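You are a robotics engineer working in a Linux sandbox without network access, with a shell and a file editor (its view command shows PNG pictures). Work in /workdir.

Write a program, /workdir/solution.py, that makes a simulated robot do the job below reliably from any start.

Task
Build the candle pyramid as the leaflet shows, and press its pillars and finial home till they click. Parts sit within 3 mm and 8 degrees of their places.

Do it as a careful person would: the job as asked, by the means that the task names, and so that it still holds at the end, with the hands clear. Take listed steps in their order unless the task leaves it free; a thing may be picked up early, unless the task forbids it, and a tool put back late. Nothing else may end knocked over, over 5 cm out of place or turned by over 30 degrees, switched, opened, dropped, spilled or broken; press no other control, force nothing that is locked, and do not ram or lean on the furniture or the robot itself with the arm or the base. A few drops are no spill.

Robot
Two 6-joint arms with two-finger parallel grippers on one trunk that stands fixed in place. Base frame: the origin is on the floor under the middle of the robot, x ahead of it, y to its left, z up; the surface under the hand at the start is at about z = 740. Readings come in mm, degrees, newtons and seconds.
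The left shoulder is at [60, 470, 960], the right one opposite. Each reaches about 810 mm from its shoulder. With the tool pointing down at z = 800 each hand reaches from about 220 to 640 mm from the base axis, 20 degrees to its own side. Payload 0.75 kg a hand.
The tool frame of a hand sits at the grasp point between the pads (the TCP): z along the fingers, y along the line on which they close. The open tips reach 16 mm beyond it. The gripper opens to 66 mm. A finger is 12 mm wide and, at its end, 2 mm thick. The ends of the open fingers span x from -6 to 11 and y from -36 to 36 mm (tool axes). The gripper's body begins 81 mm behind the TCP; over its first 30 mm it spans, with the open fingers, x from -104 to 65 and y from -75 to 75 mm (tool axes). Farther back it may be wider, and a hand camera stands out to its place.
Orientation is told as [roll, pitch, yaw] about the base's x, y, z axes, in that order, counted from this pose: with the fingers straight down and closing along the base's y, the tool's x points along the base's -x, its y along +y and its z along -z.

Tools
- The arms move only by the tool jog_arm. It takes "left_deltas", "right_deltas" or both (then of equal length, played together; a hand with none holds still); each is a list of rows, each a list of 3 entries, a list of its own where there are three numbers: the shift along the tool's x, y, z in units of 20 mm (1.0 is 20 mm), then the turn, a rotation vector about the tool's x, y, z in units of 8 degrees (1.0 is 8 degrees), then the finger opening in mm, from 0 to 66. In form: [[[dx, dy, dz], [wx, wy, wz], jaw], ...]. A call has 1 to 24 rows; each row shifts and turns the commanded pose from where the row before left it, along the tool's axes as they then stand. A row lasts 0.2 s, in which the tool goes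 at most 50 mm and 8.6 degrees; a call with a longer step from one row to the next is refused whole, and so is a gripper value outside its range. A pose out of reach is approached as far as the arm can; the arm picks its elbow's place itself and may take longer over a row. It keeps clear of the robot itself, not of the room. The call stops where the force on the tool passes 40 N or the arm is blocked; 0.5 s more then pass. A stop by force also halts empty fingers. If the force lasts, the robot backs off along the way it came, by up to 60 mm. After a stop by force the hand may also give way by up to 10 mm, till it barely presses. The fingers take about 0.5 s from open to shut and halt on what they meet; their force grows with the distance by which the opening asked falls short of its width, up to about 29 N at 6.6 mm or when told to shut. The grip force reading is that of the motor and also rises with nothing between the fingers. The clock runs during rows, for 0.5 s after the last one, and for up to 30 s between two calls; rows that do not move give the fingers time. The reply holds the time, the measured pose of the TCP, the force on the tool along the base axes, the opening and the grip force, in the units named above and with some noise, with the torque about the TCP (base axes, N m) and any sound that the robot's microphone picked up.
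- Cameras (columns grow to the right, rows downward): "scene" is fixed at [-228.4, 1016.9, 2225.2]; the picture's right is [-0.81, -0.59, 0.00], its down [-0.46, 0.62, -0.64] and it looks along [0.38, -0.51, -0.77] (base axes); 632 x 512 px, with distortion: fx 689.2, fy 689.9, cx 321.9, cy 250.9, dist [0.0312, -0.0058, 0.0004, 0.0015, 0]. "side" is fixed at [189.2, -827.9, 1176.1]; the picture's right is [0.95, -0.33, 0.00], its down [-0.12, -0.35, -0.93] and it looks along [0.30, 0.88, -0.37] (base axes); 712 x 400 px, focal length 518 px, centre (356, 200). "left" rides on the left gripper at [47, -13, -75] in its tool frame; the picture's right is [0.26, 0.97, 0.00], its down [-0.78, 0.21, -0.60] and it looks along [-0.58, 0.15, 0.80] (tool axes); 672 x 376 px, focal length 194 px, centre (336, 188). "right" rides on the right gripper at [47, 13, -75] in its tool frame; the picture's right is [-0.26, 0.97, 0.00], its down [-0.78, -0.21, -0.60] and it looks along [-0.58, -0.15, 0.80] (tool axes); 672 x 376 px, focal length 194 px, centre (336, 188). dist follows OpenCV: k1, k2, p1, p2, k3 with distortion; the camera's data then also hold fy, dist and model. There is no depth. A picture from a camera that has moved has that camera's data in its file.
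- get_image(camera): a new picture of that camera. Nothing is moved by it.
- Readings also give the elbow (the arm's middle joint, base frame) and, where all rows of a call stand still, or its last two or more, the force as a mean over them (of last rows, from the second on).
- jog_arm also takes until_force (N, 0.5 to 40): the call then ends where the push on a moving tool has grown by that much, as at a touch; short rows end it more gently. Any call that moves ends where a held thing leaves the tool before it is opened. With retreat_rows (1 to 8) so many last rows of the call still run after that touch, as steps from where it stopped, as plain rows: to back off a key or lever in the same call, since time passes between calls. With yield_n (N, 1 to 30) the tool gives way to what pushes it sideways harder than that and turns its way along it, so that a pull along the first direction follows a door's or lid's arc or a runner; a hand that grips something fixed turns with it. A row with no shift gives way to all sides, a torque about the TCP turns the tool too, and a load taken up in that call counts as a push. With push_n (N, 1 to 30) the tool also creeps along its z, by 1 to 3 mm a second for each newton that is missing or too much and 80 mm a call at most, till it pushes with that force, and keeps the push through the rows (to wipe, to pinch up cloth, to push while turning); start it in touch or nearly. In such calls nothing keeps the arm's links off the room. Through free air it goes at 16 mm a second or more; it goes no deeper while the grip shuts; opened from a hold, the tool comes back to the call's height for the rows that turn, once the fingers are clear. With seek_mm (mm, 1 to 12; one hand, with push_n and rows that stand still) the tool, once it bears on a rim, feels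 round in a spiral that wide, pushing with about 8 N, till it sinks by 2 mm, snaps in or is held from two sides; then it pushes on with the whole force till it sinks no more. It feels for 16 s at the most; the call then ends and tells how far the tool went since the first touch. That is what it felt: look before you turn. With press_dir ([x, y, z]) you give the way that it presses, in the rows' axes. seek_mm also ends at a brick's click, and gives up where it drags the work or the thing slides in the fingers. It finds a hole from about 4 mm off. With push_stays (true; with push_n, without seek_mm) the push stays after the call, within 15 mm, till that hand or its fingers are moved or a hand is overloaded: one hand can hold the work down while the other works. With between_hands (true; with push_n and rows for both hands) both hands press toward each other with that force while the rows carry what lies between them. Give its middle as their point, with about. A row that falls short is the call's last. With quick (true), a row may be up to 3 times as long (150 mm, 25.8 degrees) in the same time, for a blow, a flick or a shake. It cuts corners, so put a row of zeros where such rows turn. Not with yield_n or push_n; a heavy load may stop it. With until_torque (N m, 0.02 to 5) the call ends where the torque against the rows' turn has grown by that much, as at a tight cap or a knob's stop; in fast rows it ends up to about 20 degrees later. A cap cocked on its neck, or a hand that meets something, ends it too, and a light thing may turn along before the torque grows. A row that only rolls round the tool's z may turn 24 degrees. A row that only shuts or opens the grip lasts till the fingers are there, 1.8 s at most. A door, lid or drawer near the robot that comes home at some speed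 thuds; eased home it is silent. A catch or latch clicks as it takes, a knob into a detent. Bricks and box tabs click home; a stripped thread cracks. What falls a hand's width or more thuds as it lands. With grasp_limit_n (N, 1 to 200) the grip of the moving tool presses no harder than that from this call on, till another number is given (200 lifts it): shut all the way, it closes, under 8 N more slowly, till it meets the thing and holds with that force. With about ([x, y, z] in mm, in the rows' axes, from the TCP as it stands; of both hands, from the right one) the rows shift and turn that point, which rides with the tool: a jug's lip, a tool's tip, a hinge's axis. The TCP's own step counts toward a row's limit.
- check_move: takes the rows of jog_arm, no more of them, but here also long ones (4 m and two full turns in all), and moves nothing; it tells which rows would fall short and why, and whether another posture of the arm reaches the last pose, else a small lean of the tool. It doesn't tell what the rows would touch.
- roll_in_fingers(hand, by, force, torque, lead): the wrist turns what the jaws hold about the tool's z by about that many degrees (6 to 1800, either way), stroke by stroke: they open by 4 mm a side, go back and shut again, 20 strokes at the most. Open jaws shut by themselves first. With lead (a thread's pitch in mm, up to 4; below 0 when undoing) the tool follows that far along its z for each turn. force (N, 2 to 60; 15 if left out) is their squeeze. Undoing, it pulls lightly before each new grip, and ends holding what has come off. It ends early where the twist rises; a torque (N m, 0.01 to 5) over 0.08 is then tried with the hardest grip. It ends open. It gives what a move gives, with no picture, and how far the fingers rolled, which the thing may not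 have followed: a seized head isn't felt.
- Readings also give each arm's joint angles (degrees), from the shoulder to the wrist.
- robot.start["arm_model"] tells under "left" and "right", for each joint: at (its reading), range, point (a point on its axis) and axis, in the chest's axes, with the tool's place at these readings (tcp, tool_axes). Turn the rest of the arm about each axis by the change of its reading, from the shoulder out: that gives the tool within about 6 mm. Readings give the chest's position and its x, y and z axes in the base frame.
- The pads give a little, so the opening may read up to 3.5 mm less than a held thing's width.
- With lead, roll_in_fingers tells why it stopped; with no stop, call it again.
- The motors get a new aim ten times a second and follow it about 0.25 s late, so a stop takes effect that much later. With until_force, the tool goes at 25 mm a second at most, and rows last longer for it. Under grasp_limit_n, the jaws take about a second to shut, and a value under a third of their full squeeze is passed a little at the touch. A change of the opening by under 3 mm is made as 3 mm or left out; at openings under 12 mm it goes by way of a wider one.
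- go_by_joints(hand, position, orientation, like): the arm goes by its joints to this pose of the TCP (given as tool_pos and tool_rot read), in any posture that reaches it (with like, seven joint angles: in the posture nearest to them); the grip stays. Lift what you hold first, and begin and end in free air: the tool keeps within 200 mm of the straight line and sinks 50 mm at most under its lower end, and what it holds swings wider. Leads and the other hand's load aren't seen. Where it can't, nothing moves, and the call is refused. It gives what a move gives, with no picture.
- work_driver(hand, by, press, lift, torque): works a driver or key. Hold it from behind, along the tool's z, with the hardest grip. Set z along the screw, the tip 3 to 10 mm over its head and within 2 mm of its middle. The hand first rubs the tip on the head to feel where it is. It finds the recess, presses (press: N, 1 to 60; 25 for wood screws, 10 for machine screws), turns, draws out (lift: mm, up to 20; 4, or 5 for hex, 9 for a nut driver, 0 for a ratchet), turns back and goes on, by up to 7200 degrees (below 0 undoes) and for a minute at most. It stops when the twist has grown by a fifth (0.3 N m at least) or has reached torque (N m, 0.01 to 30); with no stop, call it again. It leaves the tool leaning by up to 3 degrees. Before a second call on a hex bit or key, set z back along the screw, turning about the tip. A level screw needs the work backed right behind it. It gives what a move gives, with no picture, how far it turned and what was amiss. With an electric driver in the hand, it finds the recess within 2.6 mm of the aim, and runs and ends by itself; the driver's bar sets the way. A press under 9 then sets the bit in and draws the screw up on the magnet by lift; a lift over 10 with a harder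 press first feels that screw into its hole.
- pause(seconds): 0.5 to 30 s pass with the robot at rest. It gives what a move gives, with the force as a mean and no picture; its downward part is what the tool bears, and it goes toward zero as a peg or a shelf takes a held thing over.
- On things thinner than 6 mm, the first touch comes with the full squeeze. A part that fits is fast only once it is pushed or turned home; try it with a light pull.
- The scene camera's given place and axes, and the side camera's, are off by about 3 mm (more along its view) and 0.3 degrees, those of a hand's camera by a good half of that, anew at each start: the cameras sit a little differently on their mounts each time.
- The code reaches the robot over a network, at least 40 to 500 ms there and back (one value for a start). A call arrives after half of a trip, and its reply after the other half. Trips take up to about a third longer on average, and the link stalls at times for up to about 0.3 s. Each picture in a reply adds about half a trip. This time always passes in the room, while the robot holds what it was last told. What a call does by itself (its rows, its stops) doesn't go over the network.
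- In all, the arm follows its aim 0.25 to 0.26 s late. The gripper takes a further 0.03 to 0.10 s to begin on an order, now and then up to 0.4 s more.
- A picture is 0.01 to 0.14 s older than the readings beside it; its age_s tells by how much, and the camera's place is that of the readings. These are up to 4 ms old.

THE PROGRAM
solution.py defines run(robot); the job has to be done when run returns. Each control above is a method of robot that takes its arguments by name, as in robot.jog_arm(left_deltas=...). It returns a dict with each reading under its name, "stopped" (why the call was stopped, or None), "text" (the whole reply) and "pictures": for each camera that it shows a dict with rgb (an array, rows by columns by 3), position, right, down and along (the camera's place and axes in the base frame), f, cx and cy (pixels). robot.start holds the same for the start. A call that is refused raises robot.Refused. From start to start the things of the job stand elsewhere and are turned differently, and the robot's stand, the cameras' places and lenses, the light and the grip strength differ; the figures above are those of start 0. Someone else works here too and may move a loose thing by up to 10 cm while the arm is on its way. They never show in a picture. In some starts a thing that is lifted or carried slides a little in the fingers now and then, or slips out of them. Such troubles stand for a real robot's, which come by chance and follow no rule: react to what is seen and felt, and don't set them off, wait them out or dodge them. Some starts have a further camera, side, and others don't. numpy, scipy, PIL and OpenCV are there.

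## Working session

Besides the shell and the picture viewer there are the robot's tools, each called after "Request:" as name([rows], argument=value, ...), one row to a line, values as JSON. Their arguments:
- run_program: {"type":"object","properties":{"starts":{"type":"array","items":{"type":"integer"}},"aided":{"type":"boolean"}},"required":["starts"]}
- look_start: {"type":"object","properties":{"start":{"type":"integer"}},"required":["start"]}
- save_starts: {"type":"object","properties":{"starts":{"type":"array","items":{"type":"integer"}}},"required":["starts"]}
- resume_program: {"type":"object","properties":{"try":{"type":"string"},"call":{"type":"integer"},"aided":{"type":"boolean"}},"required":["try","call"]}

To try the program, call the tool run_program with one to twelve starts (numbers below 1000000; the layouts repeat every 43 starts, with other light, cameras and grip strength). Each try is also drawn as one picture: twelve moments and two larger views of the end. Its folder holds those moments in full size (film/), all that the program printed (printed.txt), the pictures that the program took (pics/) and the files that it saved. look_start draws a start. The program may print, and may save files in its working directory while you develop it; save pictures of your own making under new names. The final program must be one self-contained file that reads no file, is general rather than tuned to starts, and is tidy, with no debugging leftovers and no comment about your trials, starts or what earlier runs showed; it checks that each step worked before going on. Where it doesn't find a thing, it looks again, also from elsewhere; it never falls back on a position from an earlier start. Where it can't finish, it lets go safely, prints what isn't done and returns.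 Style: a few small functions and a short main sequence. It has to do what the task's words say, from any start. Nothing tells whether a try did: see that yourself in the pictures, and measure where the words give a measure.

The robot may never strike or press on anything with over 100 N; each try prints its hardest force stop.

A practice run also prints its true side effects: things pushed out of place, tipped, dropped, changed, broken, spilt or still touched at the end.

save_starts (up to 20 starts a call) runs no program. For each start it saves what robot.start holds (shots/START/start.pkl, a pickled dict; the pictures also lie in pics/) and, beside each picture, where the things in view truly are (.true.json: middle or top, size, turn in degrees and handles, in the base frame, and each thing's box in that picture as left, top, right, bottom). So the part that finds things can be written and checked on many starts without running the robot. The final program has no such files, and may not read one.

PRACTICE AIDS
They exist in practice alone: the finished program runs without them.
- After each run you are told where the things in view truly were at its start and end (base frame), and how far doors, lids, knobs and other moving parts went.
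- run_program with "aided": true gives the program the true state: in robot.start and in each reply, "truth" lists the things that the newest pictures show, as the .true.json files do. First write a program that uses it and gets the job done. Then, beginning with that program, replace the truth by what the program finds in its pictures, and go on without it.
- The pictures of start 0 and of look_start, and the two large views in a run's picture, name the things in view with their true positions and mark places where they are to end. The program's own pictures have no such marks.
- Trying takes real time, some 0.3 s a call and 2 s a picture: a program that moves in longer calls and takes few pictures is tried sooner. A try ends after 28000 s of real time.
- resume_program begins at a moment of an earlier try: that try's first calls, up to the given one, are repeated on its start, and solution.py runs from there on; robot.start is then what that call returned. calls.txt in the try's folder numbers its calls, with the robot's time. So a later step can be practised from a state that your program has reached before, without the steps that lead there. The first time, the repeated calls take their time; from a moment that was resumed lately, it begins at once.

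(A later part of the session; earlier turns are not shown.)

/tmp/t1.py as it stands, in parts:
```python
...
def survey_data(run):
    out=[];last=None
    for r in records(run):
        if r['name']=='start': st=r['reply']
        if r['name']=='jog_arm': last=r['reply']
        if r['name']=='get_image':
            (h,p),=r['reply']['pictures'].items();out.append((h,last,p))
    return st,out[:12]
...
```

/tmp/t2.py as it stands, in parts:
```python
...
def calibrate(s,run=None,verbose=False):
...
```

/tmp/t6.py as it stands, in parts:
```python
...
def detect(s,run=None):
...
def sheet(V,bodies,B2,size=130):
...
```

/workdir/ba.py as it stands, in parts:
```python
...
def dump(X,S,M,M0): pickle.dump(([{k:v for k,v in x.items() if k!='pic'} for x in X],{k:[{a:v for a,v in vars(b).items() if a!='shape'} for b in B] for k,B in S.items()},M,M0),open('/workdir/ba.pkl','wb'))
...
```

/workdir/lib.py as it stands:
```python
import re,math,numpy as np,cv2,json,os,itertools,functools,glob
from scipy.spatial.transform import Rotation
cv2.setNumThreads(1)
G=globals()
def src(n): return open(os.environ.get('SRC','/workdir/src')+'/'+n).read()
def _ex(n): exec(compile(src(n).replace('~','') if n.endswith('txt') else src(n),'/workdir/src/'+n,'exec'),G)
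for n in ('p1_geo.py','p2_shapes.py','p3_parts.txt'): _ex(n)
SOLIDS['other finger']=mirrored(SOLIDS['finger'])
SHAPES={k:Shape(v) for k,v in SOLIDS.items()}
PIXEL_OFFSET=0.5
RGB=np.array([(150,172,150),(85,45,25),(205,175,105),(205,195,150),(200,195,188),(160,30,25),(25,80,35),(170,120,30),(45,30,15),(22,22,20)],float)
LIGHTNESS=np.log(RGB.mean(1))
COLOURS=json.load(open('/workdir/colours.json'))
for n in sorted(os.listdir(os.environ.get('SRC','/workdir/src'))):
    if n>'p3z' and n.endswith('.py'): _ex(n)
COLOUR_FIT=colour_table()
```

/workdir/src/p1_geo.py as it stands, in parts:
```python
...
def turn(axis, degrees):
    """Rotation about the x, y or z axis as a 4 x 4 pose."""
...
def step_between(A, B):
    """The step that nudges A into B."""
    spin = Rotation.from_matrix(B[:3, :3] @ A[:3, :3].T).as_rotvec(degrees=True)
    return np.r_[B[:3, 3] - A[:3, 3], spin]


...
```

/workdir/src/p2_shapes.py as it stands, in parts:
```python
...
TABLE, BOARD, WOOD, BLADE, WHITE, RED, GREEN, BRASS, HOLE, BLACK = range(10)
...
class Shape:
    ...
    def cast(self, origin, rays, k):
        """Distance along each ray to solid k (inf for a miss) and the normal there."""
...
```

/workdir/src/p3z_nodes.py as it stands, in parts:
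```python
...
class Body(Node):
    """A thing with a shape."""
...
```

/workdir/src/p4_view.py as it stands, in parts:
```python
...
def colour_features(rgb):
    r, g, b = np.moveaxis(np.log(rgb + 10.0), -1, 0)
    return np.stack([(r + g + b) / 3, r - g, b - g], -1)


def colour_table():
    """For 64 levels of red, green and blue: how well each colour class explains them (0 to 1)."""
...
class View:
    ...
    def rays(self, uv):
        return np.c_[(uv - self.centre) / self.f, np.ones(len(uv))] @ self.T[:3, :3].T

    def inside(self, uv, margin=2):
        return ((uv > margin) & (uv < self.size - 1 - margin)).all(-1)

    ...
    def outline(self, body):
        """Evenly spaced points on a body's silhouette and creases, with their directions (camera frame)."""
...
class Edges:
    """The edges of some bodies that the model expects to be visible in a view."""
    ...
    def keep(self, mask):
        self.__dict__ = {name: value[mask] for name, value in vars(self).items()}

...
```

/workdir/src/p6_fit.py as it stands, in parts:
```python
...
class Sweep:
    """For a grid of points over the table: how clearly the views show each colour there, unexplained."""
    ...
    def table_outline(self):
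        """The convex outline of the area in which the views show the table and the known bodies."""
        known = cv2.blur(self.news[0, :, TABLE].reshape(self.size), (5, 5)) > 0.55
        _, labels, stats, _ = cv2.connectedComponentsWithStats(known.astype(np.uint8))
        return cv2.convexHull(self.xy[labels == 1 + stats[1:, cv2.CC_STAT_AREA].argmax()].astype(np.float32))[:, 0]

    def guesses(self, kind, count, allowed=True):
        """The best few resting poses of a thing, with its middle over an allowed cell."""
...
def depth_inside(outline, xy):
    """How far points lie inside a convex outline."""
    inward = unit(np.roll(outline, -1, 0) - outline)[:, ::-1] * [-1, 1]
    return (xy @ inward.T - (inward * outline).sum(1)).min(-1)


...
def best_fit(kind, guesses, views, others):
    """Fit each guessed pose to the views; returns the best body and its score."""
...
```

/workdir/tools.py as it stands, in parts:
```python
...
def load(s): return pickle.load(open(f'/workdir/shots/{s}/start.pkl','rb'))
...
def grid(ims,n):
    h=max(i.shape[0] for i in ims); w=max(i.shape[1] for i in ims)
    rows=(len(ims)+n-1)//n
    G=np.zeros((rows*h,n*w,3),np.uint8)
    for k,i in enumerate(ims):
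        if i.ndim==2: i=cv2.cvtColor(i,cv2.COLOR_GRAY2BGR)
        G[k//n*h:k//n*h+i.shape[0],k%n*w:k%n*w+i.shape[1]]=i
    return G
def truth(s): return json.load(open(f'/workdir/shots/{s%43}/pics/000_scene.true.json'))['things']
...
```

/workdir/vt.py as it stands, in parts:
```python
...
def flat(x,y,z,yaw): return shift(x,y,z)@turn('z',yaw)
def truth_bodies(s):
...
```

View /workdir/start0/pics/000_scene.png

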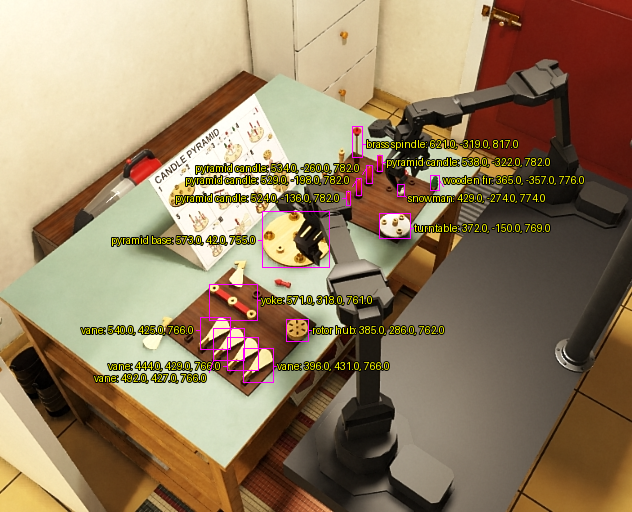

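```bash
cd /workdir; cat /tmp/t5.py; cat tools.py; cat colours.json; cat ba.py
```

```text
import sys; sys.path.insert(0,'/workdir')
from ba import *
X,S,M,M0=undump();Y=[x for x in X if not x['near']];rng=np.random.default_rng(0);D=[];last=None
for n,x in enumerate(Y):
    v=getview(x);B=bodies_of(x,S,M);E=Edges(v,B,list(range(len(B)-2)));E.keep(E.depth<330)
    uv=np.r_[rng.uniform([3,3],[668,372],(2500,2)),E.uv+E.across*rng.uniform(1.2,3,(len(E.uv),1))*rng.choice([-1,1],(len(E.uv),1))];uv=np.round(uv);uv=uv[v.inside(uv)]
    d,o,c,nr=v.cast(uv,B);ok=d<400
    for k in ((.9,0),(-.9,0),(0,.9),(0,-.9)): ok&=v.cast(uv+k,B)[2]==c
    P=v.T[:3,3]+v.rays(uv)*d[:,None];ok&=(c!=TABLE)|((P[:,0]>320)&(P[:,0]<650)&(np.abs(P[:,1])<400))
    sm=cv2.GaussianBlur(v.rgb,(0,0),.6);rgb=sm[uv[:,1].astype(int),uv[:,0].astype(int)]
    t=rgb[ok&(c==TABLE)]
    if len(t)>30:
        b=t.sum(1);m=np.median(t[(b>np.percentile(b,60))&(b<np.percentile(b,90))],0)
        if last!=x['mount'] or n%5==0:print(x['mount'],x['i'],np.round(m))
    last=x['mount'];D.append((x['mount'],rgb[ok],c[ok],(np.arange(len(uv))>=2500)[ok]))
pickle.dump(D,open('/workdir/coldata.pkl','wb'))
import cv2, numpy as np, pickle, json, sys
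def load(s): return pickle.load(open(f'/workdir/shots/{s}/start.pkl','rb'))
def bgr(p): return np.ascontiguousarray(p['rgb'][:,:,::-1])
def up(im,k,inter=cv2.INTER_CUBIC): return cv2.resize(im,None,fx=k,fy=k,interpolation=inter)
def grid(ims,n):
    h=max(i.shape[0] for i in ims); w=max(i.shape[1] for i in ims)
    rows=(len(ims)+n-1)//n
    G=np.zeros((rows*h,n*w,3),np.uint8)
    for k,i in enumerate(ims):
        if i.ndim==2: i=cv2.cvtColor(i,cv2.COLOR_GRAY2BGR)
        G[k//n*h:k//n*h+i.shape[0],k%n*w:k%n*w+i.shape[1]]=i
    return G
def truth(s): return json.load(open(f'/workdir/shots/{s%43}/pics/000_scene.true.json'))['things']
def proj(p,X):
    X=np.asarray(X,float)-p['position'];z=X@p['along'];x=X@p['right']/z;y=X@p['down']/z
    if 'dist' in p:
        k1,k2,p1,p2,k3=p['dist'];r=x*x+y*y;g=1+k1*r+k2*r*r+k3*r**3
        x,y=x*g+2*p1*x*y+p2*(r+2*x*x),y*g+p1*(r+2*y*y)+2*p2*x*y
    return np.stack([p['cx']+p['f']*x,p['cy']+p.get('fy',p['f'])*y],-1)
def ortho(p,o,yaw,z,xr,yr,res):
    c,s=np.cos(np.radians(yaw)),np.sin(np.radians(yaw))
    a,b=np.meshgrid(np.arange(xr[1],xr[0],-res),np.arange(yr[1],yr[0],-res),indexing='ij')
    X=np.stack([o[0]+c*a-s*b,o[1]+s*a+c*b,0*a+z],-1);uv=proj(p,X).astype('f4')
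    return cv2.remap(bgr(p),uv[...,0],uv[...,1],cv2.INTER_CUBIC)
def runlog(run): return pickle.load(open(f'/workdir/runs/{run}/log.pkl','rb'))
def runpics(run): return [e['pic'] for e in runlog(run) if e['kind']=='pic']
def show(P,idx,name='a',k=2.0,box=(90,376,130,542),n=3):
    ims=[]
    for i in idx:
        im=bgr(P[i])
        im=up(im[::-1,::-1][box[0]:box[1],box[2]:box[3]],k) if im.shape[0]==376 else cv2.resize(im,(int((box[3]-box[2])*k),int((box[1]-box[0])*k)))
        cv2.putText(im,str(i),(5,25),0,1,(0,255,255),2);ims.append(im)
    cv2.imwrite(f'/workdir/v/{name}.png',grid(ims,n))
def face(p,c,w,h,res,gamma=1.0):
    """view re-projected with a virtual camera aimed at c, world z up; scale is mm at c"""
    c=np.array(c,float);v=c-p['position'];v/=np.linalg.norm(v);r=np.cross(v,[0,0,1]);r/=np.linalg.norm(r);u=np.cross(r,v)
    a,b=np.meshgrid(np.arange(-w/2,w/2,res),np.arange(h/2,-h/2,-res))
    uv=proj(p,c+a[...,None]*r+b[...,None]*u).astype('f4')
    im=cv2.remap(bgr(p),uv[...,0],uv[...,1],cv2.INTER_CUBIC)
    return (255*(im/255.)**gamma).astype('u1')
[[0, [4.53, -0.06, -0.25], [[3.3, 0.0, 0.0], [5.8, 28.5, 0.0], [-8.9, 2.8, 20.1]]], [0, [5.15, -0.06, -0.14], [[7.2, 0.0, 0.0], [-5.9, 44.9, 0.0], [-12.4, -7.6, 29.1]]], [0, [5.15, -0.06, -0.14], [[7.3, 0.0, 0.0], [-5.9, 45.0, 0.0], [-12.1, -7.6, 29.3]]], [1, [3.26, 0.47, -0.49], [[3.3, 0.0, 0.0], [3.8, 8.4, 0.0], [4.6, 1.2, 6.9]]], [1, [3.92, 0.47, -0.45], [[3.2, 0.0, 0.0], [6.9, 21.7, 0.0], [5.1, 9.0, 14.3]]], [1, [4.27, 0.47, -0.5], [[5.7, 0.0, 0.0], [6.8, 20.9, 0.0], [0.7, 11.9, 13.6]]], [2, [4.14, 0.32, -0.59], [[3.4, 0.0, 0.0], [-0.5, 14.3, 0.0], [-2.4, 10.1, 5.3]]], [2, [4.57, 0.31, -0.74], [[5.9, 0.0, 0.0], [15.1, 16.3, 0.0], [-1.2, 8.7, 7.9]]], [2, [5.18, 0.09, -0.43], [[8.1, 0.0, 0.0], [2.1, 37.0, 0.0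], [-4.5, 9.5, 10.5]]], [3, [4.85, 0.18, -0.54], [[6.7, 0.0, 0.0], [15.1, 31.8, 0.0], [-6.1, 12.4, 11.9]]], [3, [5.27, 0.06, -0.28], [[8.3, 0.0, 0.0], [1.3, 43.8, 0.0], [-5.2, 7.6, 18.0]]], [4, [4.8, 0.13, -0.24], [[5.3, 0.0, 0.0], [13.0, 24.2, 0.0], [-10.1, 17.4, 12.3]]], [4, [5.37, 0.01, -0.05], [[8.4, 0.0, 0.0], [1.5, 41.1, 0.0], [-7.5, 7.6, 27.0]]], [5, [3.39, 1.33, -0.33], [[3.4, 0.0, 0.0], [-1.4, 4.1, 0.0], [4.0, -0.8, 9.4]]], [5, [3.8, 0.62, -0.75], [[4.4, 0.0, 0.0], [3.9, 5.1, 0.0], [-1.2, -0.3, 6.2]]], [5, [4.26, 1.25, -0.27], [[5.0, 0.0, 0.0], [4.3, 3.0, 0.0], [-3.3, -2.1, 15.3]]], [6, [3.75, -0.38, -0.7], [[3.0, 0.0, 0.0], [0.4, 8.7, 0.0], [-0.7, -3.3, 9.6]]], [6, [3.83, -0.66, -0.82], [[4.3, 0.0, 0.0], [1.7, 12.5, 0.0], [2.3, -11.1, 16.5]]], [7, [4.22, 0.42, -1.44], [[5.0, 0.0, 0.0], [9.6, 10.4, 0.0], [1.0, 1.5, 3.1]]], [7, [4.56, 0.3, -1.13], [[5.9, 0.0, 0.0], [8.5, 18.4, 0.0], [-1.5, 3.9, 3.0]]], [8, [3.46, 0.62, -1.14], [[5.6, 0.0, 0.0], [2.3, 7.7, 0.0], [4.1, 0.6, 1.9]]], [8, [4.1, 0.32, -0.78], [[3.6, 0.0, 0.0], [10.8, 10.0, 0.0], [0.2, 2.7, 3.1]]], [9, [3.26, 0.11, -0.21], [[3.7, 0.0, 0.0], [-0.4, 20.3, 0.0], [5.5, 1.1, 17.0]]], [9, [3.59, 0.1, -0.2], [[1.9, 0.0, 0.0], [11.5, 22.9, 0.0], [-5.7, 4.6, 18.6]]]]from vt import *
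import lib,time,sys
PAT=re.compile(r'(-?\d+\.?\d*)~')
class Par:
    def __init__(s):
        s.text=src('p3_parts.txt');s.v=np.array([float(x) for x in PAT.findall(s.text)]);c=iter(range(999))
        s.code=compile(PAT.sub(lambda m:'P_[%d]'%next(c),s.text),'x','exec');s.v0=s.v.copy()
    def solids(s,v):
        g=dict(lib.G,P_=v);exec(s.code,g);S=g['SOLIDS'];S['other finger']=mirrored(S['finger']);return S
    def build(s):
        S=s.solids(s.v)
        for k in S: SHAPES[k]=Shape(S[k])
        s.d={k:{} for k in S}
        for j in range(len(s.v)):
            v=s.v.copy();v[j]+=1e-4;S2=s.solids(v)
            for k in S:
                if any(np.abs(a[1]-b[1]).max()>0 for a,b in zip(S[k],S2[k])): s.d[k][j]=((Shape(S2[k]).edges[:,:2]-SHAPES[k].edges[:,:2])/1e-4).astype('f4')
    def save(s):
        c=iter(s.v);open('/workdir/src/p3_parts.txt','w').write(PAT.sub(lambda m:('%.1f'%next(c)).replace('.0','')+'~',s.text))
def getview(x):
    v=View(x['pic'],x.get('gain',1));v.T=x['T'];return v
def bodies_of(x,S,M):
    B=S[x['scene']];F=fingers(x['T']@M[x['mount']],x['w']);return B+F
def iterate(X,S,M,M0,par,sig,shape=True,prior=1.0,damp=1.0):
    par.build();n=len(par.v);idx={}
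    for k,B in S.items():
        for i,b in enumerate(B): idx[k,i]=n;n+=6
    for k in M: idx[k]=n;n+=6
    H=np.zeros((n,n));g=np.zeros(n);back=[];tot=[]
    for x in X:
        v=getview(x);B=bodies_of(x,S,M)
        for b in B:b.shape=SHAPES[b.kind]
        nb=len(B)-2;E=Edges(v,B,list(range(len(B))))
        tool=v.T@M[x['mount']]
        E.keep(((E.body>=nb)|(E.owner<nb).all(1)))
        off,st=E.evidence(v);miss,w=soft_match(off,st,np.zeros(len(off)),sig);pull=E.pull(v)
        cols=[];Js=[]
        Jc=-E.jacobian(v,v.T[:3,3])*(E.body<nb)[:,None];Jp=np.zeros((len(w),len(par.v)))
        for i in np.unique(E.body):
            m=E.body==i;b=B[i];ei=E.source[m,0].astype(int);al=E.source[m,1:];pl=pull[m]@b.T[:3,:3]
            if shape:
                for j,d in par.d[b.kind].items(): Jp[m,j]=((d[ei,0]*(1-al)+d[ei,1]*al)*pl).sum(1)
            if i<nb: Js.append(E.jacobian(v,b.T[:3,3])*m[:,None]);cols+=range(idx[x['scene'],i],idx[x['scene'],i]+6)
        Jm=E.jacobian(v,v.T[:3,3])*(E.body>=nb)[:,None];Jm=np.c_[Jm[:,:3]@v.T[:3,:3],Jm[:,3:]@v.T[:3,:3]]
        w=w*np.where(E.body>=nb,np.where(apply(inverse(tool),E.points)[:,2]>-30,.3,.03),1)
        w=w*np.clip(220/E.depth,0,1)**2;Jp*=(E.depth<330)[:,None]
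        J=np.hstack([Jp]+Js+[Jm]);cols=np.r_[np.arange(len(par.v)),cols,idx[x['mount']]+np.arange(6)].astype(int)
        W=np.diag(1/np.array([8,8,8,3,3,3.])**2);A=(Jc*w[:,None]).T@Jc;x['H']=A.copy();A+=W;Bc=(Jc*w[:,None]).T@J;gc=(Jc*w[:,None]).T@miss-W@step_between(x['T0'],x['T'])
        Ai=np.linalg.inv(A);H[np.ix_(cols,cols)]+=(J*w[:,None]).T@J-Bc.T@Ai@Bc;g[cols]+=(J*w[:,None]).T@miss-Bc.T@Ai@gc
        back.append((Ai,Bc,gc,cols));m=E.body<nb;x['q']=w[m].mean() if m.any() else 0;x['n']=m.sum();tot.append((w[m].sum(),m.sum(),(w*miss**2)[m].sum()))
    k=len(par.v);H[np.arange(k),np.arange(k)]+=prior*4;g[:k]-=(par.v-par.v0)*.5
    for key,B in S.items():
        for i,b in enumerate(B):
            a=idx[key,i];W=np.diag(20/np.array(b.sig,float)**2);H[a:a+6,a:a+6]+=W;g[a:a+6]-=W@step_between(b.T0,b.T)
    for key in M:
        a=idx[key];W=np.diag(100/np.array([1.5,1.5,1.5,.2,.2,.2])**2);H[a:a+6,a:a+6]+=W;g[a:a+6]-=W@mstep(M0[key],M[key])
    d=np.linalg.solve(H,g)*damp;par.v+=np.clip(d[:k],-np.maximum(.12*np.abs(par.v),.2),np.maximum(.12*np.abs(par.v),.2));par.info=np.diag(H)[:k]
    for key,B in S.items():
        for i,b in enumerate(B): b.T=nudged(b.T,d[idx[key,i]:idx[key,i]+6])
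    for key in M: M[key]=nudged(np.eye(4),d[idx[key]:idx[key]+6])@M[key]
    for x,(Ai,Bc,gc,cols) in zip(X,back): x['T']=nudged(x['T'],Ai@(gc*damp-Bc@d[cols]))
    t=np.sum(tot,0);print('sig',sig,'inl %.3f rms %.3f'%(t[0]/t[1],np.sqrt(t[2]/t[0])),'dpar %.2f'%np.abs(d[:k]).max(),flush=True)
def mstep(A,B): return step_between(np.eye(4),B@inverse(A))
def setup(B):
    for b in B:
        b.T0=b.T.copy()
        b.sig={'right board':(3,3,.001,.001,.001,1),'left board':(3,3,.001,.001,.001,1),'base':(.3,.3,.001,.001,.001,.5),'turntable':(.3,.3,.01,.05,.05,1),'hub':(.3,.3,.01,.01,.01,2),
          'candle':(.5,.5,.01,.2,.2,.01),'pillar':(3,3,.01,1,1,.01),'spindle':(3,3,.01,2,2,.01),'yoke':(.3,.3,.01,.05,.05,.3),'vane':(2,2,.5,1,1,1)}.get(b.kind,(.4,.4,.01,.1,.1,.01))
    return B
def dump(X,S,M,M0): pickle.dump(([{k:v for k,v in x.items() if k!='pic'} for x in X],{k:[{a:v for a,v in vars(b).items() if a!='shape'} for b in B] for k,B in S.items()},M,M0),open('/workdir/ba.pkl','wb'))
def undump():
    X,S,M,M0=pickle.load(open('/workdir/ba.pkl','rb'));C={}
    for x in X:
        if x['run'] not in C:C[x['run']]=runpics(x['run'])
        x['pic']=C[x['run']][x['i']]
    for k in S:
        B=[]
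        for d in S[k]: b=Body(d['kind'],d['T']);b.__dict__.update(d);B.append(b)
        S[k]=B
    return X,S,M,M0
```

```bash
cd /tmp; export OMP_NUM_THREADS=1 OPENBLAS_NUM_THREADS=1; time python3 t6.py "(35,1,4,5,7,11,18,21,22,37)"
```

```text
35 8.5s base 0.68 leaf 0.68 [653.6  98.5 745.1  -0.1   0.2   4.7] 
    turn 0.75 e3 t0 hub 0.67 e3 t0 fir 0.73 e3 t2 toad 0.22 e99 t79 snow 0.23 e99 t93 fini 0.70 e99 t85 vane 0.73 e2 [ 0.02 -0.86  0.52] vane 0.69 e99 [-0.09 -0.84  0.54] vane 0.62 e2 [-0.12 -0.66  0.74] vane 0.17 e99 [ 0.19 -0.96  0.21]
1 5.8s base 0.68 leaf 0.61 [727.3 -31.3 749.3   0.8   0.6   1.1] 
    turn 0.73 e10 t1 hub 0.62 e23 t0 fir 0.80 e10 t0 toad 0.70 e12 t1 snow 0.69 e12 t1 fini 0.68 e99 t85 vane 0.70 e15 [ 0.06 -0.97  0.24]
4 7.0s base 0.69 leaf 0.73 [653.4 115.  745.7  -0.    0.7   0.3] 
    turn 0.73 e4 t1 hub 0.75 e3 t0 fir 0.75 e4 t0 toad 0.19 e99 t73 snow 0.35 e99 t101 fini 0.63 e99 t88 vane 0.69 e99 [-0.02 -0.94  0.33] vane 0.23 e99 [ 0.17 -0.97  0.17]
5 5.9s base 0.51 leaf 0.67 [695.3 160.8 745.2  -0.1   0.3   1.7] 
    turn 0.73 e3 t1 hub 0.65 e4 t16 fir 0.62 e4 t1 toad 0.10 e99 t76 snow 0.76 e4 t0 fini 0.67 e99 t88 vane 0.75 e4 [ 0.14 -0.94  0.31]
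7 6.3s base 0.66 leaf 0.75 [639.   48.6 745.6  -0.    0.4  -1.6] 
    turn 0.74 e1 t1 hub 0.71 e1 t0 fir 0.72 e1 t1 toad 0.67 e1 t0 snow 0.37 e99 t89 fini 0.69 e99 t88 vane 0.26 e99 [-0.06 -0.55  0.83]
11 7.2s base 0.73 leaf 0.69 [705.   60.1 745.6  -0.    0.4  -0. ] 
    turn 0.76 e2 t0 hub 0.43 e5 t7 fir 0.64 e1 t1 toad 0.61 e2 t79 snow 0.59 e2 t1 fini 0.65 e99 t86 vane 0.75 e1 [ 0.16 -0.99  0.02] vane 0.72 e2 [ 0.17 -0.98  0.02]
18 6.6s base 0.58 leaf 0.68 [701.7 -20.8 745.5   0.    0.2   1.1] 
    turn 0.65 e2 t1 hub 0.66 e4 t0 fir 0.69 e2 t0 toad 0.11 e99 t87 snow 0.36 e99 t84 fini 0.57 e99 t105 vane 0.70 e4 [ 0.17 -0.99  0.03] vane 0.42 e99 [ 0.17  0.98 -0.05]
21 6.3s base 0.44 leaf 0.77 [600.   17.9 745.7  -0.    0.9   1.7] 
    turn 0.74 e2 t1 hub 0.45 e2 t4 fir 0.68 e3 t0 toad 0.67 e2 t1 snow 0.63 e1 t1 fini 0.65 e99 t89 vane 0.71 e99 [ 0.14 -0.95  0.27]
22 9.4s base 0.20 leaf 0.23 [801.4  15.8 741.4  -4.9  -3.2  15.6] 
    turn 0.70 e10 t0 hub 0.33 e53 t13 fir 0.74 e11 t99 toad 0.66 e13 t1 snow 0.77 e11 t1 fini 0.30 e99 t85 vane 0.28 e99 [ 0.47  0.88 -0.  ] vane 0.31 e99 [ 0.11 -0.84  0.53] vane 0.21 e99 [0.08 0.96 0.27] vane 0.21 e99 [ 0.08  1.   -0.01] vane 0.28 e9 [-0.03 -0.58  0.82] vane 0.23 e99 [ 0.11  0.72 -0.69]
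37 5.2s base 0.66 leaf 0.71 [714.9  38.4 746.1  -0.1   0.6   0.4] 
    turn 0.67 e9 t21 hub 0.62 e8 t2 fir 0.66 e9 t0 toad 0.52 e9 t1 snow 0.15 e99 t87 fini 0.56 e99 t90 vane 0.61 e99 [ 0.24 -0.97  0.06]
real	1m23.808s
user	1m21.934s
sys	0m0.775s
```

```bash
cd /tmp; export OMP_NUM_THREADS=1 OPENBLAS_NUM_THREADS=1; cat > t8.py <<'E'
from t6 import *
D=[];rng=np.random.default_rng(0)
for s in (35,1,4,5,7,11,18,21,37):
    B,arms,V,bodies=detect(s);good=[b for b in bodies if getattr(b,'sc',1)>.5]
    for v in V:
        Bs=good+v.hand;E=Edges(v,Bs,list(range(len(good))));E.keep(E.depth<330)
        uv=np.r_[rng.uniform([3,3],[668,372],(2500,2)),E.uv+E.across*rng.uniform(1.2,3,(len(E.uv),1))*rng.choice([-1,1],(len(E.uv),1))];uv=np.round(uv);uv=uv[v.inside(uv)]
        d,o,c,nr=v.cast(uv,Bs);ok=d<400
        for k in ((1.1,0),(-1.1,0),(0,1.1),(0,-1.1)): ok&=v.cast(uv+k,Bs)[2]==c
        P=v.T[:3,3]+v.rays(uv)*d[:,None];ok&=(c!=TABLE)|((P[:,0]>370)&(P[:,0]<600)&(np.abs(P[:,1])<400))
        kinds=np.array([b.kind for b in Bs]+['table'])[o]
        sm=cv2.GaussianBlur(v.rgb,(0,0),.6);rgb=sm[uv[:,1].astype(int),uv[:,0].astype(int)]
        D.append((s,v.arm.side,rgb[ok],c[ok],kinds[ok],nr[ok],v.arm.gain))
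pickle.dump(D,open('/workdir/coldata2.pkl','wb'))
E
python3 t8.py >/dev/null; cat > t9.py <<'E'
import pickle,numpy as np
D=pickle.load(open('/workdir/coldata2.pkl','rb'));np.set_printoptions(precision=2,suppress=True,linewidth=200)
for s in (35,1,4,5,7,11,18,21,37):
  for h in ('left','right'):
    d=[x for x in D if x[0]==s and x[1]==h];rgb,c,k,n=(np.concatenate([x[i] for x in d]) for i in (2,3,4,5));o=[]
    for kind,col in (('table',0),('base',2),('vane',3),('turntable',4),('snowman',4),('toadstool',5),('candle',5),('yoke',5)):
        m=(k==kind)&(c==col)
        if m.sum()>8:
            x=rgb[m];b=x.sum(1);o.append('%s %s'%(kind[:4],np.median(x[b>=np.median(b)],0).round().astype(int)))
    print(s,h[0],d[0][6],*o)
E
python3 t9.py
```

```text
35 l [1.01 0.99 1.01] tabl [183 190 165] base [225 206 138] vane [231 219 179] turn [219 215 212] yoke [213  88  66]
35 r [0.86 0.86 0.87] tabl [180 190 165] base [218 203 134] turn [217 215 209] cand [155  25  17]
1 l [1.   0.97 0.97] tabl [185 193 172] base [218 199 136] vane [224 210 161] yoke [204  54  40]
1 r [0.98 0.96 0.98] tabl [175 183 158] base [216 198 135] turn [229 222 218] snow [196 184 166] toad [185  71  59] cand [168  27  19]
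4 l [1.02 0.99 0.99] tabl [174 182 159] base [226 204 134] vane [232 217 167] turn [231 225 220] yoke [216  74  60]
4 r [0.95 0.94 0.95] tabl [180 190 168] base [215 195 131] turn [225 220 214] cand [166  24  17]
5 l [0.99 1.02 1.03] tabl [190 199 177] base [230 213 151] vane [229 216 172] turn [217 214 206] yoke [220 126 110]
5 r [0.93 0.91 0.89] tabl [172 181 158] base [213 199 145] turn [210 204 195] snow [194 185 166] cand [167  26  17]
7 l [1.05 1.05 1.05] tabl [183 191 165] base [237 216 146] vane [230 217 168] turn [224 219 211] yoke [218  96  85]
7 r [0.87 0.86 0.87] tabl [180 189 167] base [218 201 138] turn [221 218 216] toad [183  99  86] cand [170  30  21]
11 l [0.97 0.98 1.04] tabl [170 179 158] base [215 193 127] vane [217 204 155] turn [224 220 215] yoke [205  78  65]
11 r [1.   0.99 1.03] tabl [182 190 169] base [228 208 142] vane [234 220 170] turn [220 212 204] snow [188 167 141] toad [188  80  65] cand [185  28  19]
18 l [1.02 1.05 1.12] tabl [198 204 187] base [236 215 153] vane [233 214 167] yoke [210  65  51]
18 r [0.8  0.81 0.84] tabl [177 185 163] base [203 199 136] turn [204 206 209] cand [174  34  24]
21 l [0.95 0.94 0.94] tabl [174 182 157] base [223 202 140] vane [225 210 163] turn [227 220 210] yoke [211  82  69]
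21 r [0.98 0.98 1.04] tabl [175 184 162] base [224 204 139] turn [213 208 200] snow [173 162 140] toad [178  62  49] cand [159  25  15]
37 l [0.97 0.94 0.94] tabl [185 193 171] base [225 205 138] vane [224 209 160] turn [233 225 212] yoke [203  83  68]
37 r [0.98 0.93 0.9 ] tabl [170 178 158] base [213 196 135] turn [185 177 158] toad [195 108  95] cand [172  38  28]
```

```bash
cd /workdir; export OMP_NUM_THREADS=1 OPENBLAS_NUM_THREADS=1; cp colours.json colours_old.json; cat > traincol.py <<'E'
from vt import *
import glob
D=pickle.load(open('/workdir/coldata.pkl','rb'));gain=pickle.load(open('/workdir/gain.pkl','rb'));rng=np.random.default_rng(0)
rgb=np.concatenate([np.minimum(d[1]*gain[d[0]],255) for d in D]);c=np.concatenate([d[2] for d in D]);kind=np.full(len(c),'old','U12')
for fn in sorted(glob.glob('/workdir/coldata[2-9].pkl')):
    D=pickle.load(open(fn,'rb'));rgb=np.r_[rgb,np.minimum(np.concatenate([d[2] for d in D]),255)];c=np.r_[c,np.concatenate([d[3] for d in D])];kind=np.r_[kind,np.concatenate([d[4] for d in D])]
F=colour_features(rgb);out=[]
for k,name in enumerate('TABLE BOARD WOOD BLADE WHITE RED GREEN BRASS HOLE BLACK'.split()):
    fs=[]
    for kd in np.unique(kind[c==k]):
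        f=F[(c==k)&(kind==kd)];n=int(min(6000,60*len(f)**.5))*(kd!='leaflet')+1;fs.append(f[rng.integers(len(f),size=n)])
    f=np.concatenate(fs);K={TABLE:2,BOARD:3,WOOD:3,BLADE:2,WHITE:3,RED:3}.get(k,2)
    q=np.quantile(f[:,0],np.linspace(.08,.85,K));mu=np.array([np.median(f[np.abs(f[:,0]-a)<.08],0) for a in q]);C=np.array([np.diag([.04,.005,.01])]*K);pi=np.ones(K)/K
    for it in range(25):
        m2=np.array([np.einsum('ni,ij,nj->n',f-mu[j],np.linalg.inv(C[j]),f-mu[j]) for j in range(K)]).T
        p=pi*np.linalg.det(C)**-.5*(1+m2/6)**-4.5;r=p/(p.sum(1,keepdims=True)+.15);u=9/(6+m2);w=r*u
        mu=(w.T@f)/w.sum(0)[:,None];pi=r.sum(0)/r.sum()*.5+.5/K
        C=np.array([((f-mu[j])*w[:,j:j+1]).T@(f-mu[j])/r[:,j].sum()+np.diag([.006,.0003,.0005]) for j in range(K)])
    for j in range(K):
        g=np.exp(mu[j,0]-(mu[j,1]+mu[j,2])/3);print(name,(c==k).sum(),np.round(pi[j],2),np.round(np.array([g*np.exp(mu[j,1]),g,g*np.exp(mu[j,2])])-10),np.round(np.sqrt(np.diag(C[j])),2))
        out.append((k,np.round(mu[j],2).tolist(),np.round(np.linalg.cholesky(np.linalg.inv(C[j])),1).tolist()))
json.dump(out,open('/workdir/colours.json','w'))
import lib;lib.COLOURS=out;T=colour_table();l=np.minimum(rgb,255).astype(int)//4;code=(l[:,0]*64+l[:,1])*64+l[:,2]
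print(np.round([T[code[c==k]].mean(0) for k in range(10)],2))
for kd,k in (('base',WOOD),('vane',BLADE),('snowman',WHITE),('toadstool',WHITE),('toadstool',RED),('leaflet',WHITE)): print(kd,k,T[code[(c==k)&(kind==kd)]].mean(0).round(2))
E
python3 traincol.py; cd /tmp; python3 t6.py "(35,1,4,5,7,11,18,21,22,37)"
```

```text
TABLE 76543 0.37 [106. 114.  90.] [0.31 0.03 0.06]
TABLE 76543 0.63 [169. 178. 155.] [0.13 0.02 0.03]
BOARD 189359 0.29 [36. 19.  7.] [0.37 0.12 0.14]
BOARD 189359 0.32 [73. 43. 24.] [0.3  0.05 0.07]
BOARD 189359 0.39 [108.  64.  36.] [0.16 0.06 0.07]
WOOD 91630 0.27 [102.  66.  26.] [0.25 0.08 0.14]
WOOD 91630 0.31 [171. 133.  66.] [0.25 0.08 0.12]
WOOD 91630 0.42 [217. 196. 129.] [0.11 0.03 0.08]
BLADE 21772 0.39 [173. 146.  85.] [0.23 0.05 0.1 ]
BLADE 21772 0.61 [216. 203. 154.] [0.1  0.02 0.06]
WHITE 24079 0.26 [103.  84.  60.] [0.26 0.06 0.05]
WHITE 24079 0.31 [171. 157. 133.] [0.2  0.04 0.07]
WHITE 24079 0.43 [213. 209. 200.] [0.1  0.02 0.04]
RED 29990 0.29 [64. 18.  6.] [0.35 0.31 0.26]
RED 29990 0.33 [128.  23.  15.] [0.33 0.26 0.08]
RED 29990 0.38 [187.  57.  44.] [0.3  0.32 0.07]
GREEN 2170 0.48 [33. 54. 22.] [0.31 0.12 0.1 ]
GREEN 2170 0.52 [30. 69. 25.] [0.21 0.09 0.06]
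BRASS 17400 0.43 [117.  74.  14.] [0.34 0.14 0.35]
BRASS 17400 0.57 [169. 124.  32.] [0.33 0.12 0.41]
HOLE 11565 0.54 [56. 27.  4.] [0.39 0.14 0.5 ]
HOLE 11565 0.46 [99. 72. 31.] [0.53 0.14 0.33]
BLACK 291937 0.55 [22. 18. 13.] [0.26 0.04 0.05]
BLACK 291937 0.45 [38. 33. 26.] [0.64 0.05 0.05]
[[0.97 0.   0.01 0.02 0.05 0.01 0.   0.01 0.01 0.03]
 [0.01 0.9  0.1  0.02 0.05 0.07 0.   0.04 0.17 0.02]
 [0.01 0.06 0.87 0.38 0.04 0.03 0.   0.15 0.14 0.02]
 [0.01 0.   0.43 0.94 0.06 0.   0.   0.05 0.06 0.01]
 [0.05 0.02 0.05 0.08 0.94 0.01 0.   0.03 0.05 0.03]
 [0.   0.09 0.1  0.02 0.01 0.87 0.   0.05 0.1  0.  ]
 [0.01 0.01 0.   0.   0.   0.01 0.99 0.   0.01 0.  ]
 [0.   0.02 0.17 0.07 0.02 0.05 0.   0.83 0.26 0.  ]
 [0.   0.26 0.19 0.08 0.08 0.13 0.   0.35 0.68 0.04]
 [0.05 0.1  0.02 0.01 0.07 0.01 0.02 0.01 0.07 0.9 ]]
base 2 [0.01 0.   0.89 0.48 0.01 0.   0.   0.12 0.06 0.  ]
vane 3 [0.01 0.   0.35 0.95 0.08 0.   0.   0.03 0.03 0.01]
snowman 4 [0.02 0.01 0.03 0.04 1.   0.01 0.   0.02 0.07 0.05]
toadstool 4 [0.06 0.09 0.04 0.02 0.96 0.01 0.   0.03 0.12 0.1 ]
toadstool 5 [0.   0.03 0.01 0.   0.03 0.98 0.   0.01 0.02 0.01]
leaflet 4 [0.03 0.02 0.1  0.14 0.85 0.03 0.   0.04 0.04 0.03]
35 6.8s base 0.72 leaf 0.67 [653.9  98.5 745.   -0.1   0.2   4.7] 
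    turn 0.53 e2 t1 hub 0.69 e3 t0 fir 0.74 e3 t0 toad 0.66 e3 t0 snow 0.30 e99 t84 fini 0.71 e99 t85 vane 0.75 e2 [ 0.02 -0.86  0.51] vane 0.72 e99 [-0.09 -0.84  0.54] vane 0.70 e3 [ 0.04 -0.56  0.82] vane 0.12 e99 [-0.02 -0.73  0.69]
1 4.9s base 0.72 leaf 0.64 [729.  -36.5 740.7  -0.4   0.6  -2.7] 
    turn 0.75 e11 t1 hub 0.70 e16 t0 fir 0.76 e11 t1 toad 0.72 e9 t1 snow 0.69 e10 t1 fini 0.68 e99 t85 vane 0.71 e10 [ 0.06 -0.97  0.24]
4 5.8s base 0.56 leaf 0.72 [653.9 115.  745.6  -0.    0.7   0.3] 
    turn 0.57 e4 t2 hub 0.78 e3 t0 fir 0.73 e4 t1 toad 0.65 e5 t0 snow 0.24 e99 t112 fini 0.64 e99 t87 vane 0.67 e99 [-0.02 -0.94  0.34] vane 0.20 e99 [ 0.24  0.93 -0.26]
5 5.2s base 0.54 leaf 0.65 [695.3 160.6 745.2  -0.1   0.3   1.7] 
    turn 0.74 e3 t1 hub 0.68 e4 t16 fir 0.64 e4 t1 toad 0.73 e3 t0 snow 0.75 e4 t0 fini 0.66 e99 t88 vane 0.76 e4 [ 0.14 -0.94  0.31]
7 5.5s base 0.71 leaf 0.72 [638.7  48.6 745.7   0.    0.5  -1.7] 
    turn 0.75 e1 t1 hub 0.76 e1 t0 fir 0.72 e1 t1 toad 0.70 e1 t0 snow 0.31 e99 t89 fini 0.67 e99 t88 vane 0.79 e2 [ 0.01 -0.85  0.53]
11 5.5s base 0.74 leaf 0.68 [705.1  60.4 745.6   0.    0.4  -0. ] 
    turn 0.77 e2 t0 hub 0.50 e4 t7 fir 0.66 e2 t1 toad 0.62 e2 t80 snow 0.60 e2 t1 fini 0.67 e99 t87 vane 0.73 e1 [ 0.16 -0.99  0.02] vane 0.48 e8 [ 0.11 -0.99 -0.07]
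18 5.2s base 0.63 leaf 0.67 [701.6 -20.8 745.5   0.    0.2   1.1] 
    turn 0.64 e2 t1 hub 0.72 e4 t0 fir 0.69 e2 t0 toad 0.60 e2 t2 snow 0.32 e99 t91 fini 0.59 e99 t105 vane 0.69 e4 [ 0.17 -0.99  0.03] vane 0.50 e99 [-0.09  0.63 -0.77]
21 4.9s base 0.46 leaf 0.76 [600.5  17.5 745.9   0.    0.9   1.7] 
    turn 0.76 e2 t1 hub 0.74 e2 t13 fir 0.70 e3 t0 toad 0.71 e2 t1 snow 0.64 e2 t1 fini 0.63 e99 t89 vane 0.73 e99 [ 0.14 -0.95  0.27]
22 7.5s base 0.20 leaf 0.27 [768.3  23.  732.1   1.9  -2.6   2.7] 
    turn 0.72 e6 t1 hub 0.27 e65 t20 fir 0.76 e7 t99 toad 0.69 e9 t0 snow 0.70 e7 t1 fini 0.42 e99 t94 vane 0.24 e99 [-0.05  0.88 -0.47] vane 0.22 e99 [-0.2   0.7  -0.69] vane 0.22 e99 [ 0.04 -1.   -0.03] vane 0.21 e99 [0.2  0.95 0.22] vane 0.18 e99 [0.22 0.97 0.12] vane 0.20 e99 [ 0.14 -0.99 -0.07]
37 5.2s base 0.69 leaf 0.70 [714.8  37.9 746.1  -0.1   0.6   0.4] 
    turn 0.68 e9 t22 hub 0.66 e8 t2 fir 0.66 e9 t1 toad 0.54 e9 t1 snow 0.18 e99 t6 fini 0.54 e99 t91 vane 0.59 e99 [ 0.24 -0.97  0.06]
```

```bash
cd /tmp; export OMP_NUM_THREADS=1 OPENBLAS_NUM_THREADS=1; cat > t10.py <<'E'
from t6 import *
ims=[]
for s in (35,4,7,37):
    B,arms,V,bodies=detect(s);t=[x for x in truth(s) if x['name']=='snowman'][0];sn=[b for b in bodies if b.kind=='snowman'][0];print(t['centre'],t['tilt'],sn.middle)
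    b=Body('snowman',flat(*t['centre'][:2],t['foot_top_z'][0],0));bodies.append(b);print(best_fit('snowman',[b.T],V,bodies[:-1])[1])
    ims+=sheet(V,bodies,[b,sn],160)
cv2.imwrite('/workdir/v/a.png',grid(ims,6))
st,S=survey_data('009_start22');cv2.imwrite('/workdir/v/b.png',grid([bgr(p)[::-1,::-1] for h,r,p in S[6:]],2))
E
python3 t10.py
```

```text
35 6.6s base 0.72 leaf 0.67 [653.9  98.5 745.   -0.1   0.2   4.7] 
    turn 0.53 e2 t1 hub 0.69 e3 t0 fir 0.74 e3 t0 toad 0.66 e3 t0 snow 0.30 e99 t84 fini 0.71 e99 t85 vane 0.75 e2 [ 0.02 -0.86  0.51] vane 0.72 e99 [-0.09 -0.84  0.54] vane 0.70 e3 [ 0.04 -0.56  0.82] vane 0.12 e99 [-0.02 -0.73  0.69]
[408.0, -213.0, 774.0] 0 [362.69 435.   757.02]
0.6986391645800014
4 6.2s base 0.56 leaf 0.72 [653.9 115.  745.6  -0.    0.7   0.3] 
    turn 0.57 e4 t2 hub 0.78 e3 t0 fir 0.73 e4 t1 toad 0.65 e5 t0 snow 0.24 e99 t112 fini 0.64 e99 t87 vane 0.67 e99 [-0.02 -0.94  0.34] vane 0.20 e99 [ 0.24  0.93 -0.26]
[518.0, -325.0, 766.0] 0 [310.45 476.82 754.02]
0.7174199977920143
7 5.4s base 0.71 leaf 0.72 [638.7  48.6 745.7   0.    0.5  -1.7] 
    turn 0.75 e1 t1 hub 0.76 e1 t0 fir 0.72 e1 t1 toad 0.70 e1 t0 snow 0.31 e99 t89 fini 0.67 e99 t88 vane 0.79 e2 [ 0.01 -0.85  0.53]
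[525.0, -181.0, 774.0] 0 [329.68 455.15 761.03]
0.65194073093739
37 5.6s base 0.69 leaf 0.70 [714.8  37.9 746.1  -0.1   0.6   0.4] 
    turn 0.68 e9 t22 hub 0.66 e8 t2 fir 0.66 e9 t1 toad 0.54 e9 t1 snow 0.18 e99 t6 fini 0.54 e99 t91 vane 0.59 e99 [ 0.24 -0.97  0.06]
[591.0, -424.0, 766.0] 0 [731.27 621.83 768.9 ]
0.5928665349572316
```

View /workdir/v/a.png

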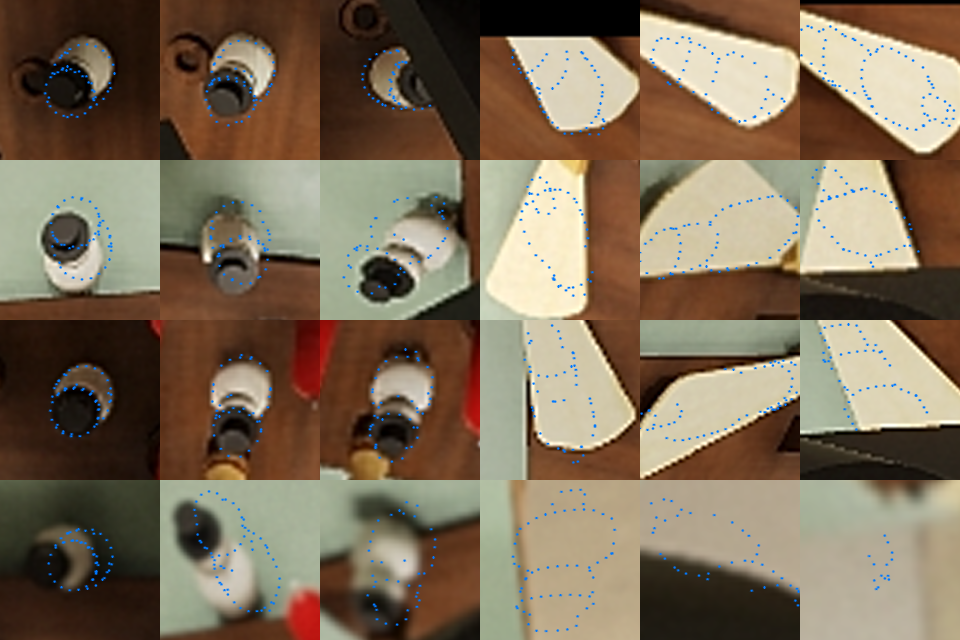

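View /workdir/v/b.png

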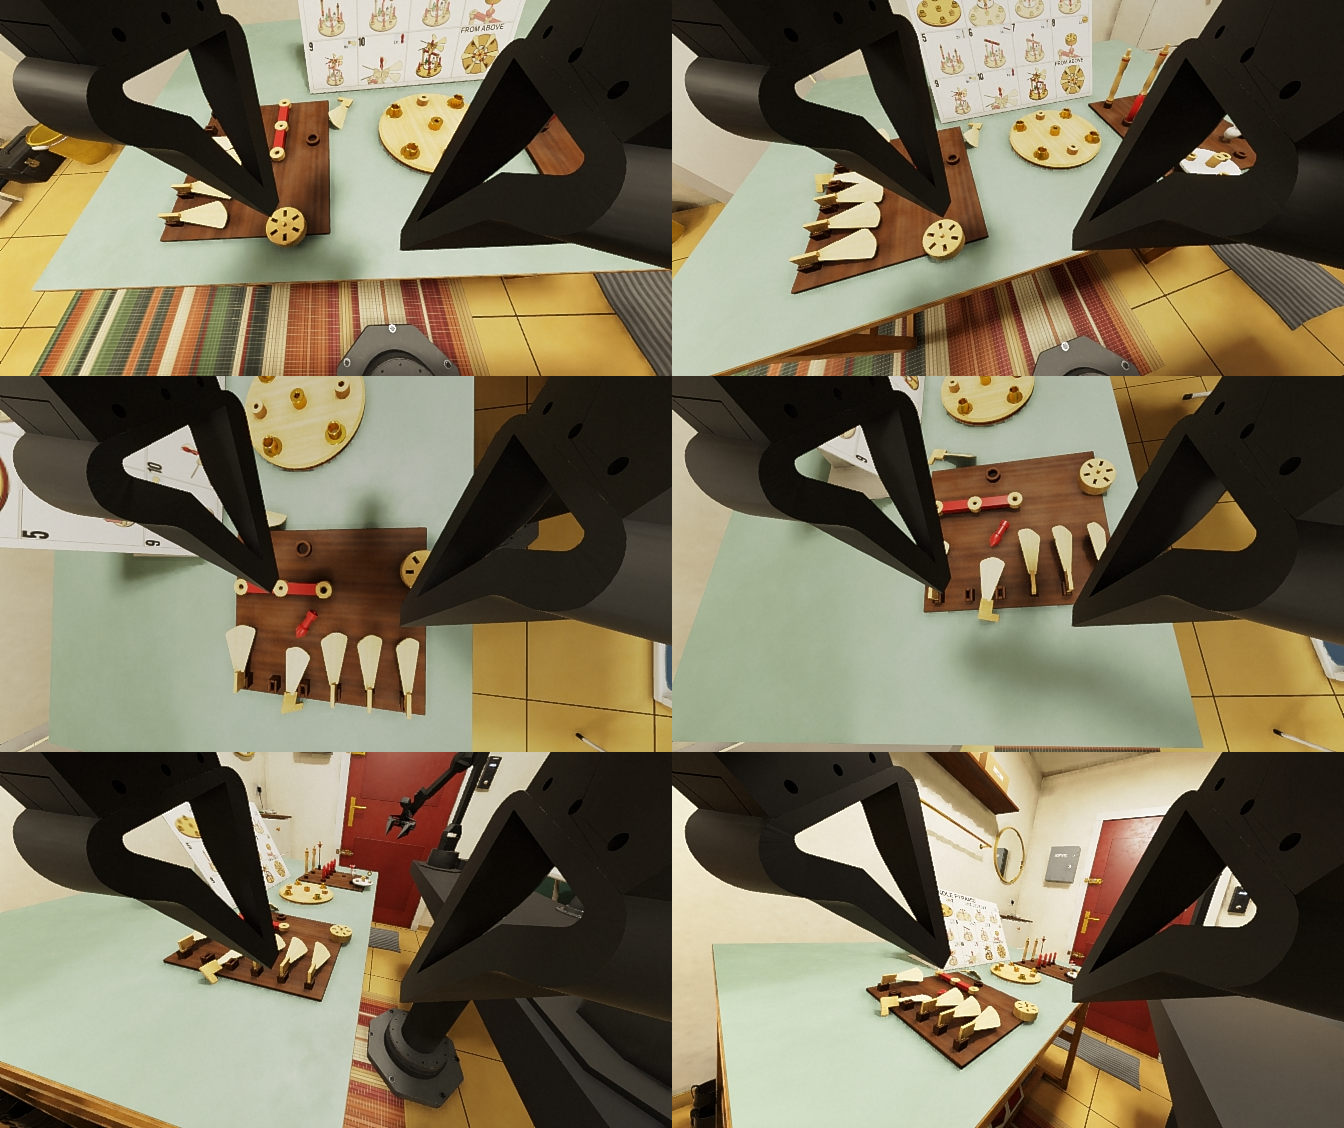

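```bash
cd /tmp; export OMP_NUM_THREADS=1 OPENBLAS_NUM_THREADS=1; cat > t11.py <<'E'
from t6 import *
ims=[]
for s in (22,21,5,4):
    B,arms,V,bodies=calibrate(s);tb={b.kind:b for b in truth_bodies(s)}
    VL=[v for v in V if v.arm.side=='left'];outline=Sweep(V,bodies,(100,900,-900,900),1).table_outline();sw=Sweep(VL,bodies,(200,800,-300,340),4)
    g=sw.guesses('base',1,depth_inside(outline,sw.xy.reshape(-1,2))>90);print(s,step_between(tb['base'].T,g[0]),step_between(tb['left board'].T,bodies[1].T),outline.min(0),outline.max(0))
    for a in (0,45,90,135):
        b,sc=best_fit('base',[g[0]@turn('z',a)],VL,bodies);print('  ',a,round(sc,2),step_between(tb['base'].T,b.T))
    b,sc=best_fit('base',[tb['base'].T],VL,bodies);print('  true',round(sc,2),step_between(tb['base'].T,b.T))
    ims+=sheet(VL,bodies+[b],[b],300)
cv2.imwrite('/workdir/v/a.png',grid(ims,3))
E
python3 t11.py
```

```text
22 [ 79. -42.   0.   0.   0.   4.] [130.81  -8.26   0.    -0.     0.    -0.02] [ 360. -580.] [896. 400.]
   0 0.2 [ 63.79 -33.41  22.06  -3.92  -2.29  -1.34]
   45 0.15 [ 72.38 -38.76   7.28  -0.85   0.3   60.24]
   90 0.15 [ 68.64 -32.55  10.44   0.91  -1.09  90.1 ]
   135 0.15 [ 72.14 -35.23   7.78  -0.25  -1.09 131.86]
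  true 0.0 [-4.42  1.56  0.94 -2.94  2.55  1.54]
21 [ -5.   1.   0.   0.   0. 114.] [-5.43  4.69 -0.   -0.   -0.    0.42] [ 200. -552.] [896. 648.]
   0 0.44 [ -5.02   4.6    0.64   0.17   0.2  112.77]
   45 0.46 [ -4.99   4.61   0.64   0.39   0.15 168.41]
   90 0.44 [  -5.08    4.61    0.5    -0.4     0.15 -165.73]
   135 0.44 [  -5.06    4.53    0.64   -0.4     0.06 -111.3 ]
  true 0.67 [-5.11  4.37  0.2   0.02  0.13  0.68]
5 [  1.  -5.   0.   0.   0. 107.] [-0.1  -2.88 -0.   -0.   -0.   -0.62] [ 304. -540.] [896. 644.]
   0 0.54 [-2.82 -2.82  0.33  0.04  0.1  99.73]
   45 0.41 [ -2.8   -2.68   0.46   0.14   0.12 144.87]
   90 0.47 [  -2.83   -2.69    0.46   -0.19   -0.05 -169.89]
   135 0.43 [  -2.74   -2.66    0.48   -0.15    0.02 -114.29]
  true 0.7 [-2.87 -2.92  0.37 -0.08  0.12 -0.58]
4 [  2.   8.   0.   0.   0. 105.] [-2.15  8.38 -0.   -0.   -0.    0.13] [ 252. -492.] [896. 700.]
   0 0.56 [  0.03   7.77  -0.06   0.03   0.04 101.33]
   45 0.43 [ -0.02   7.93   0.29  -0.     0.1  142.87]
   90 0.48 [  -0.01    7.97    0.27    0.05   -0.07 -166.52]
   135 0.45 [   0.05    7.95    0.31   -0.02   -0.14 -116.05]
  true 0.71 [ 0.07  7.88 -0.09 -0.06  0.03  0.77]
```

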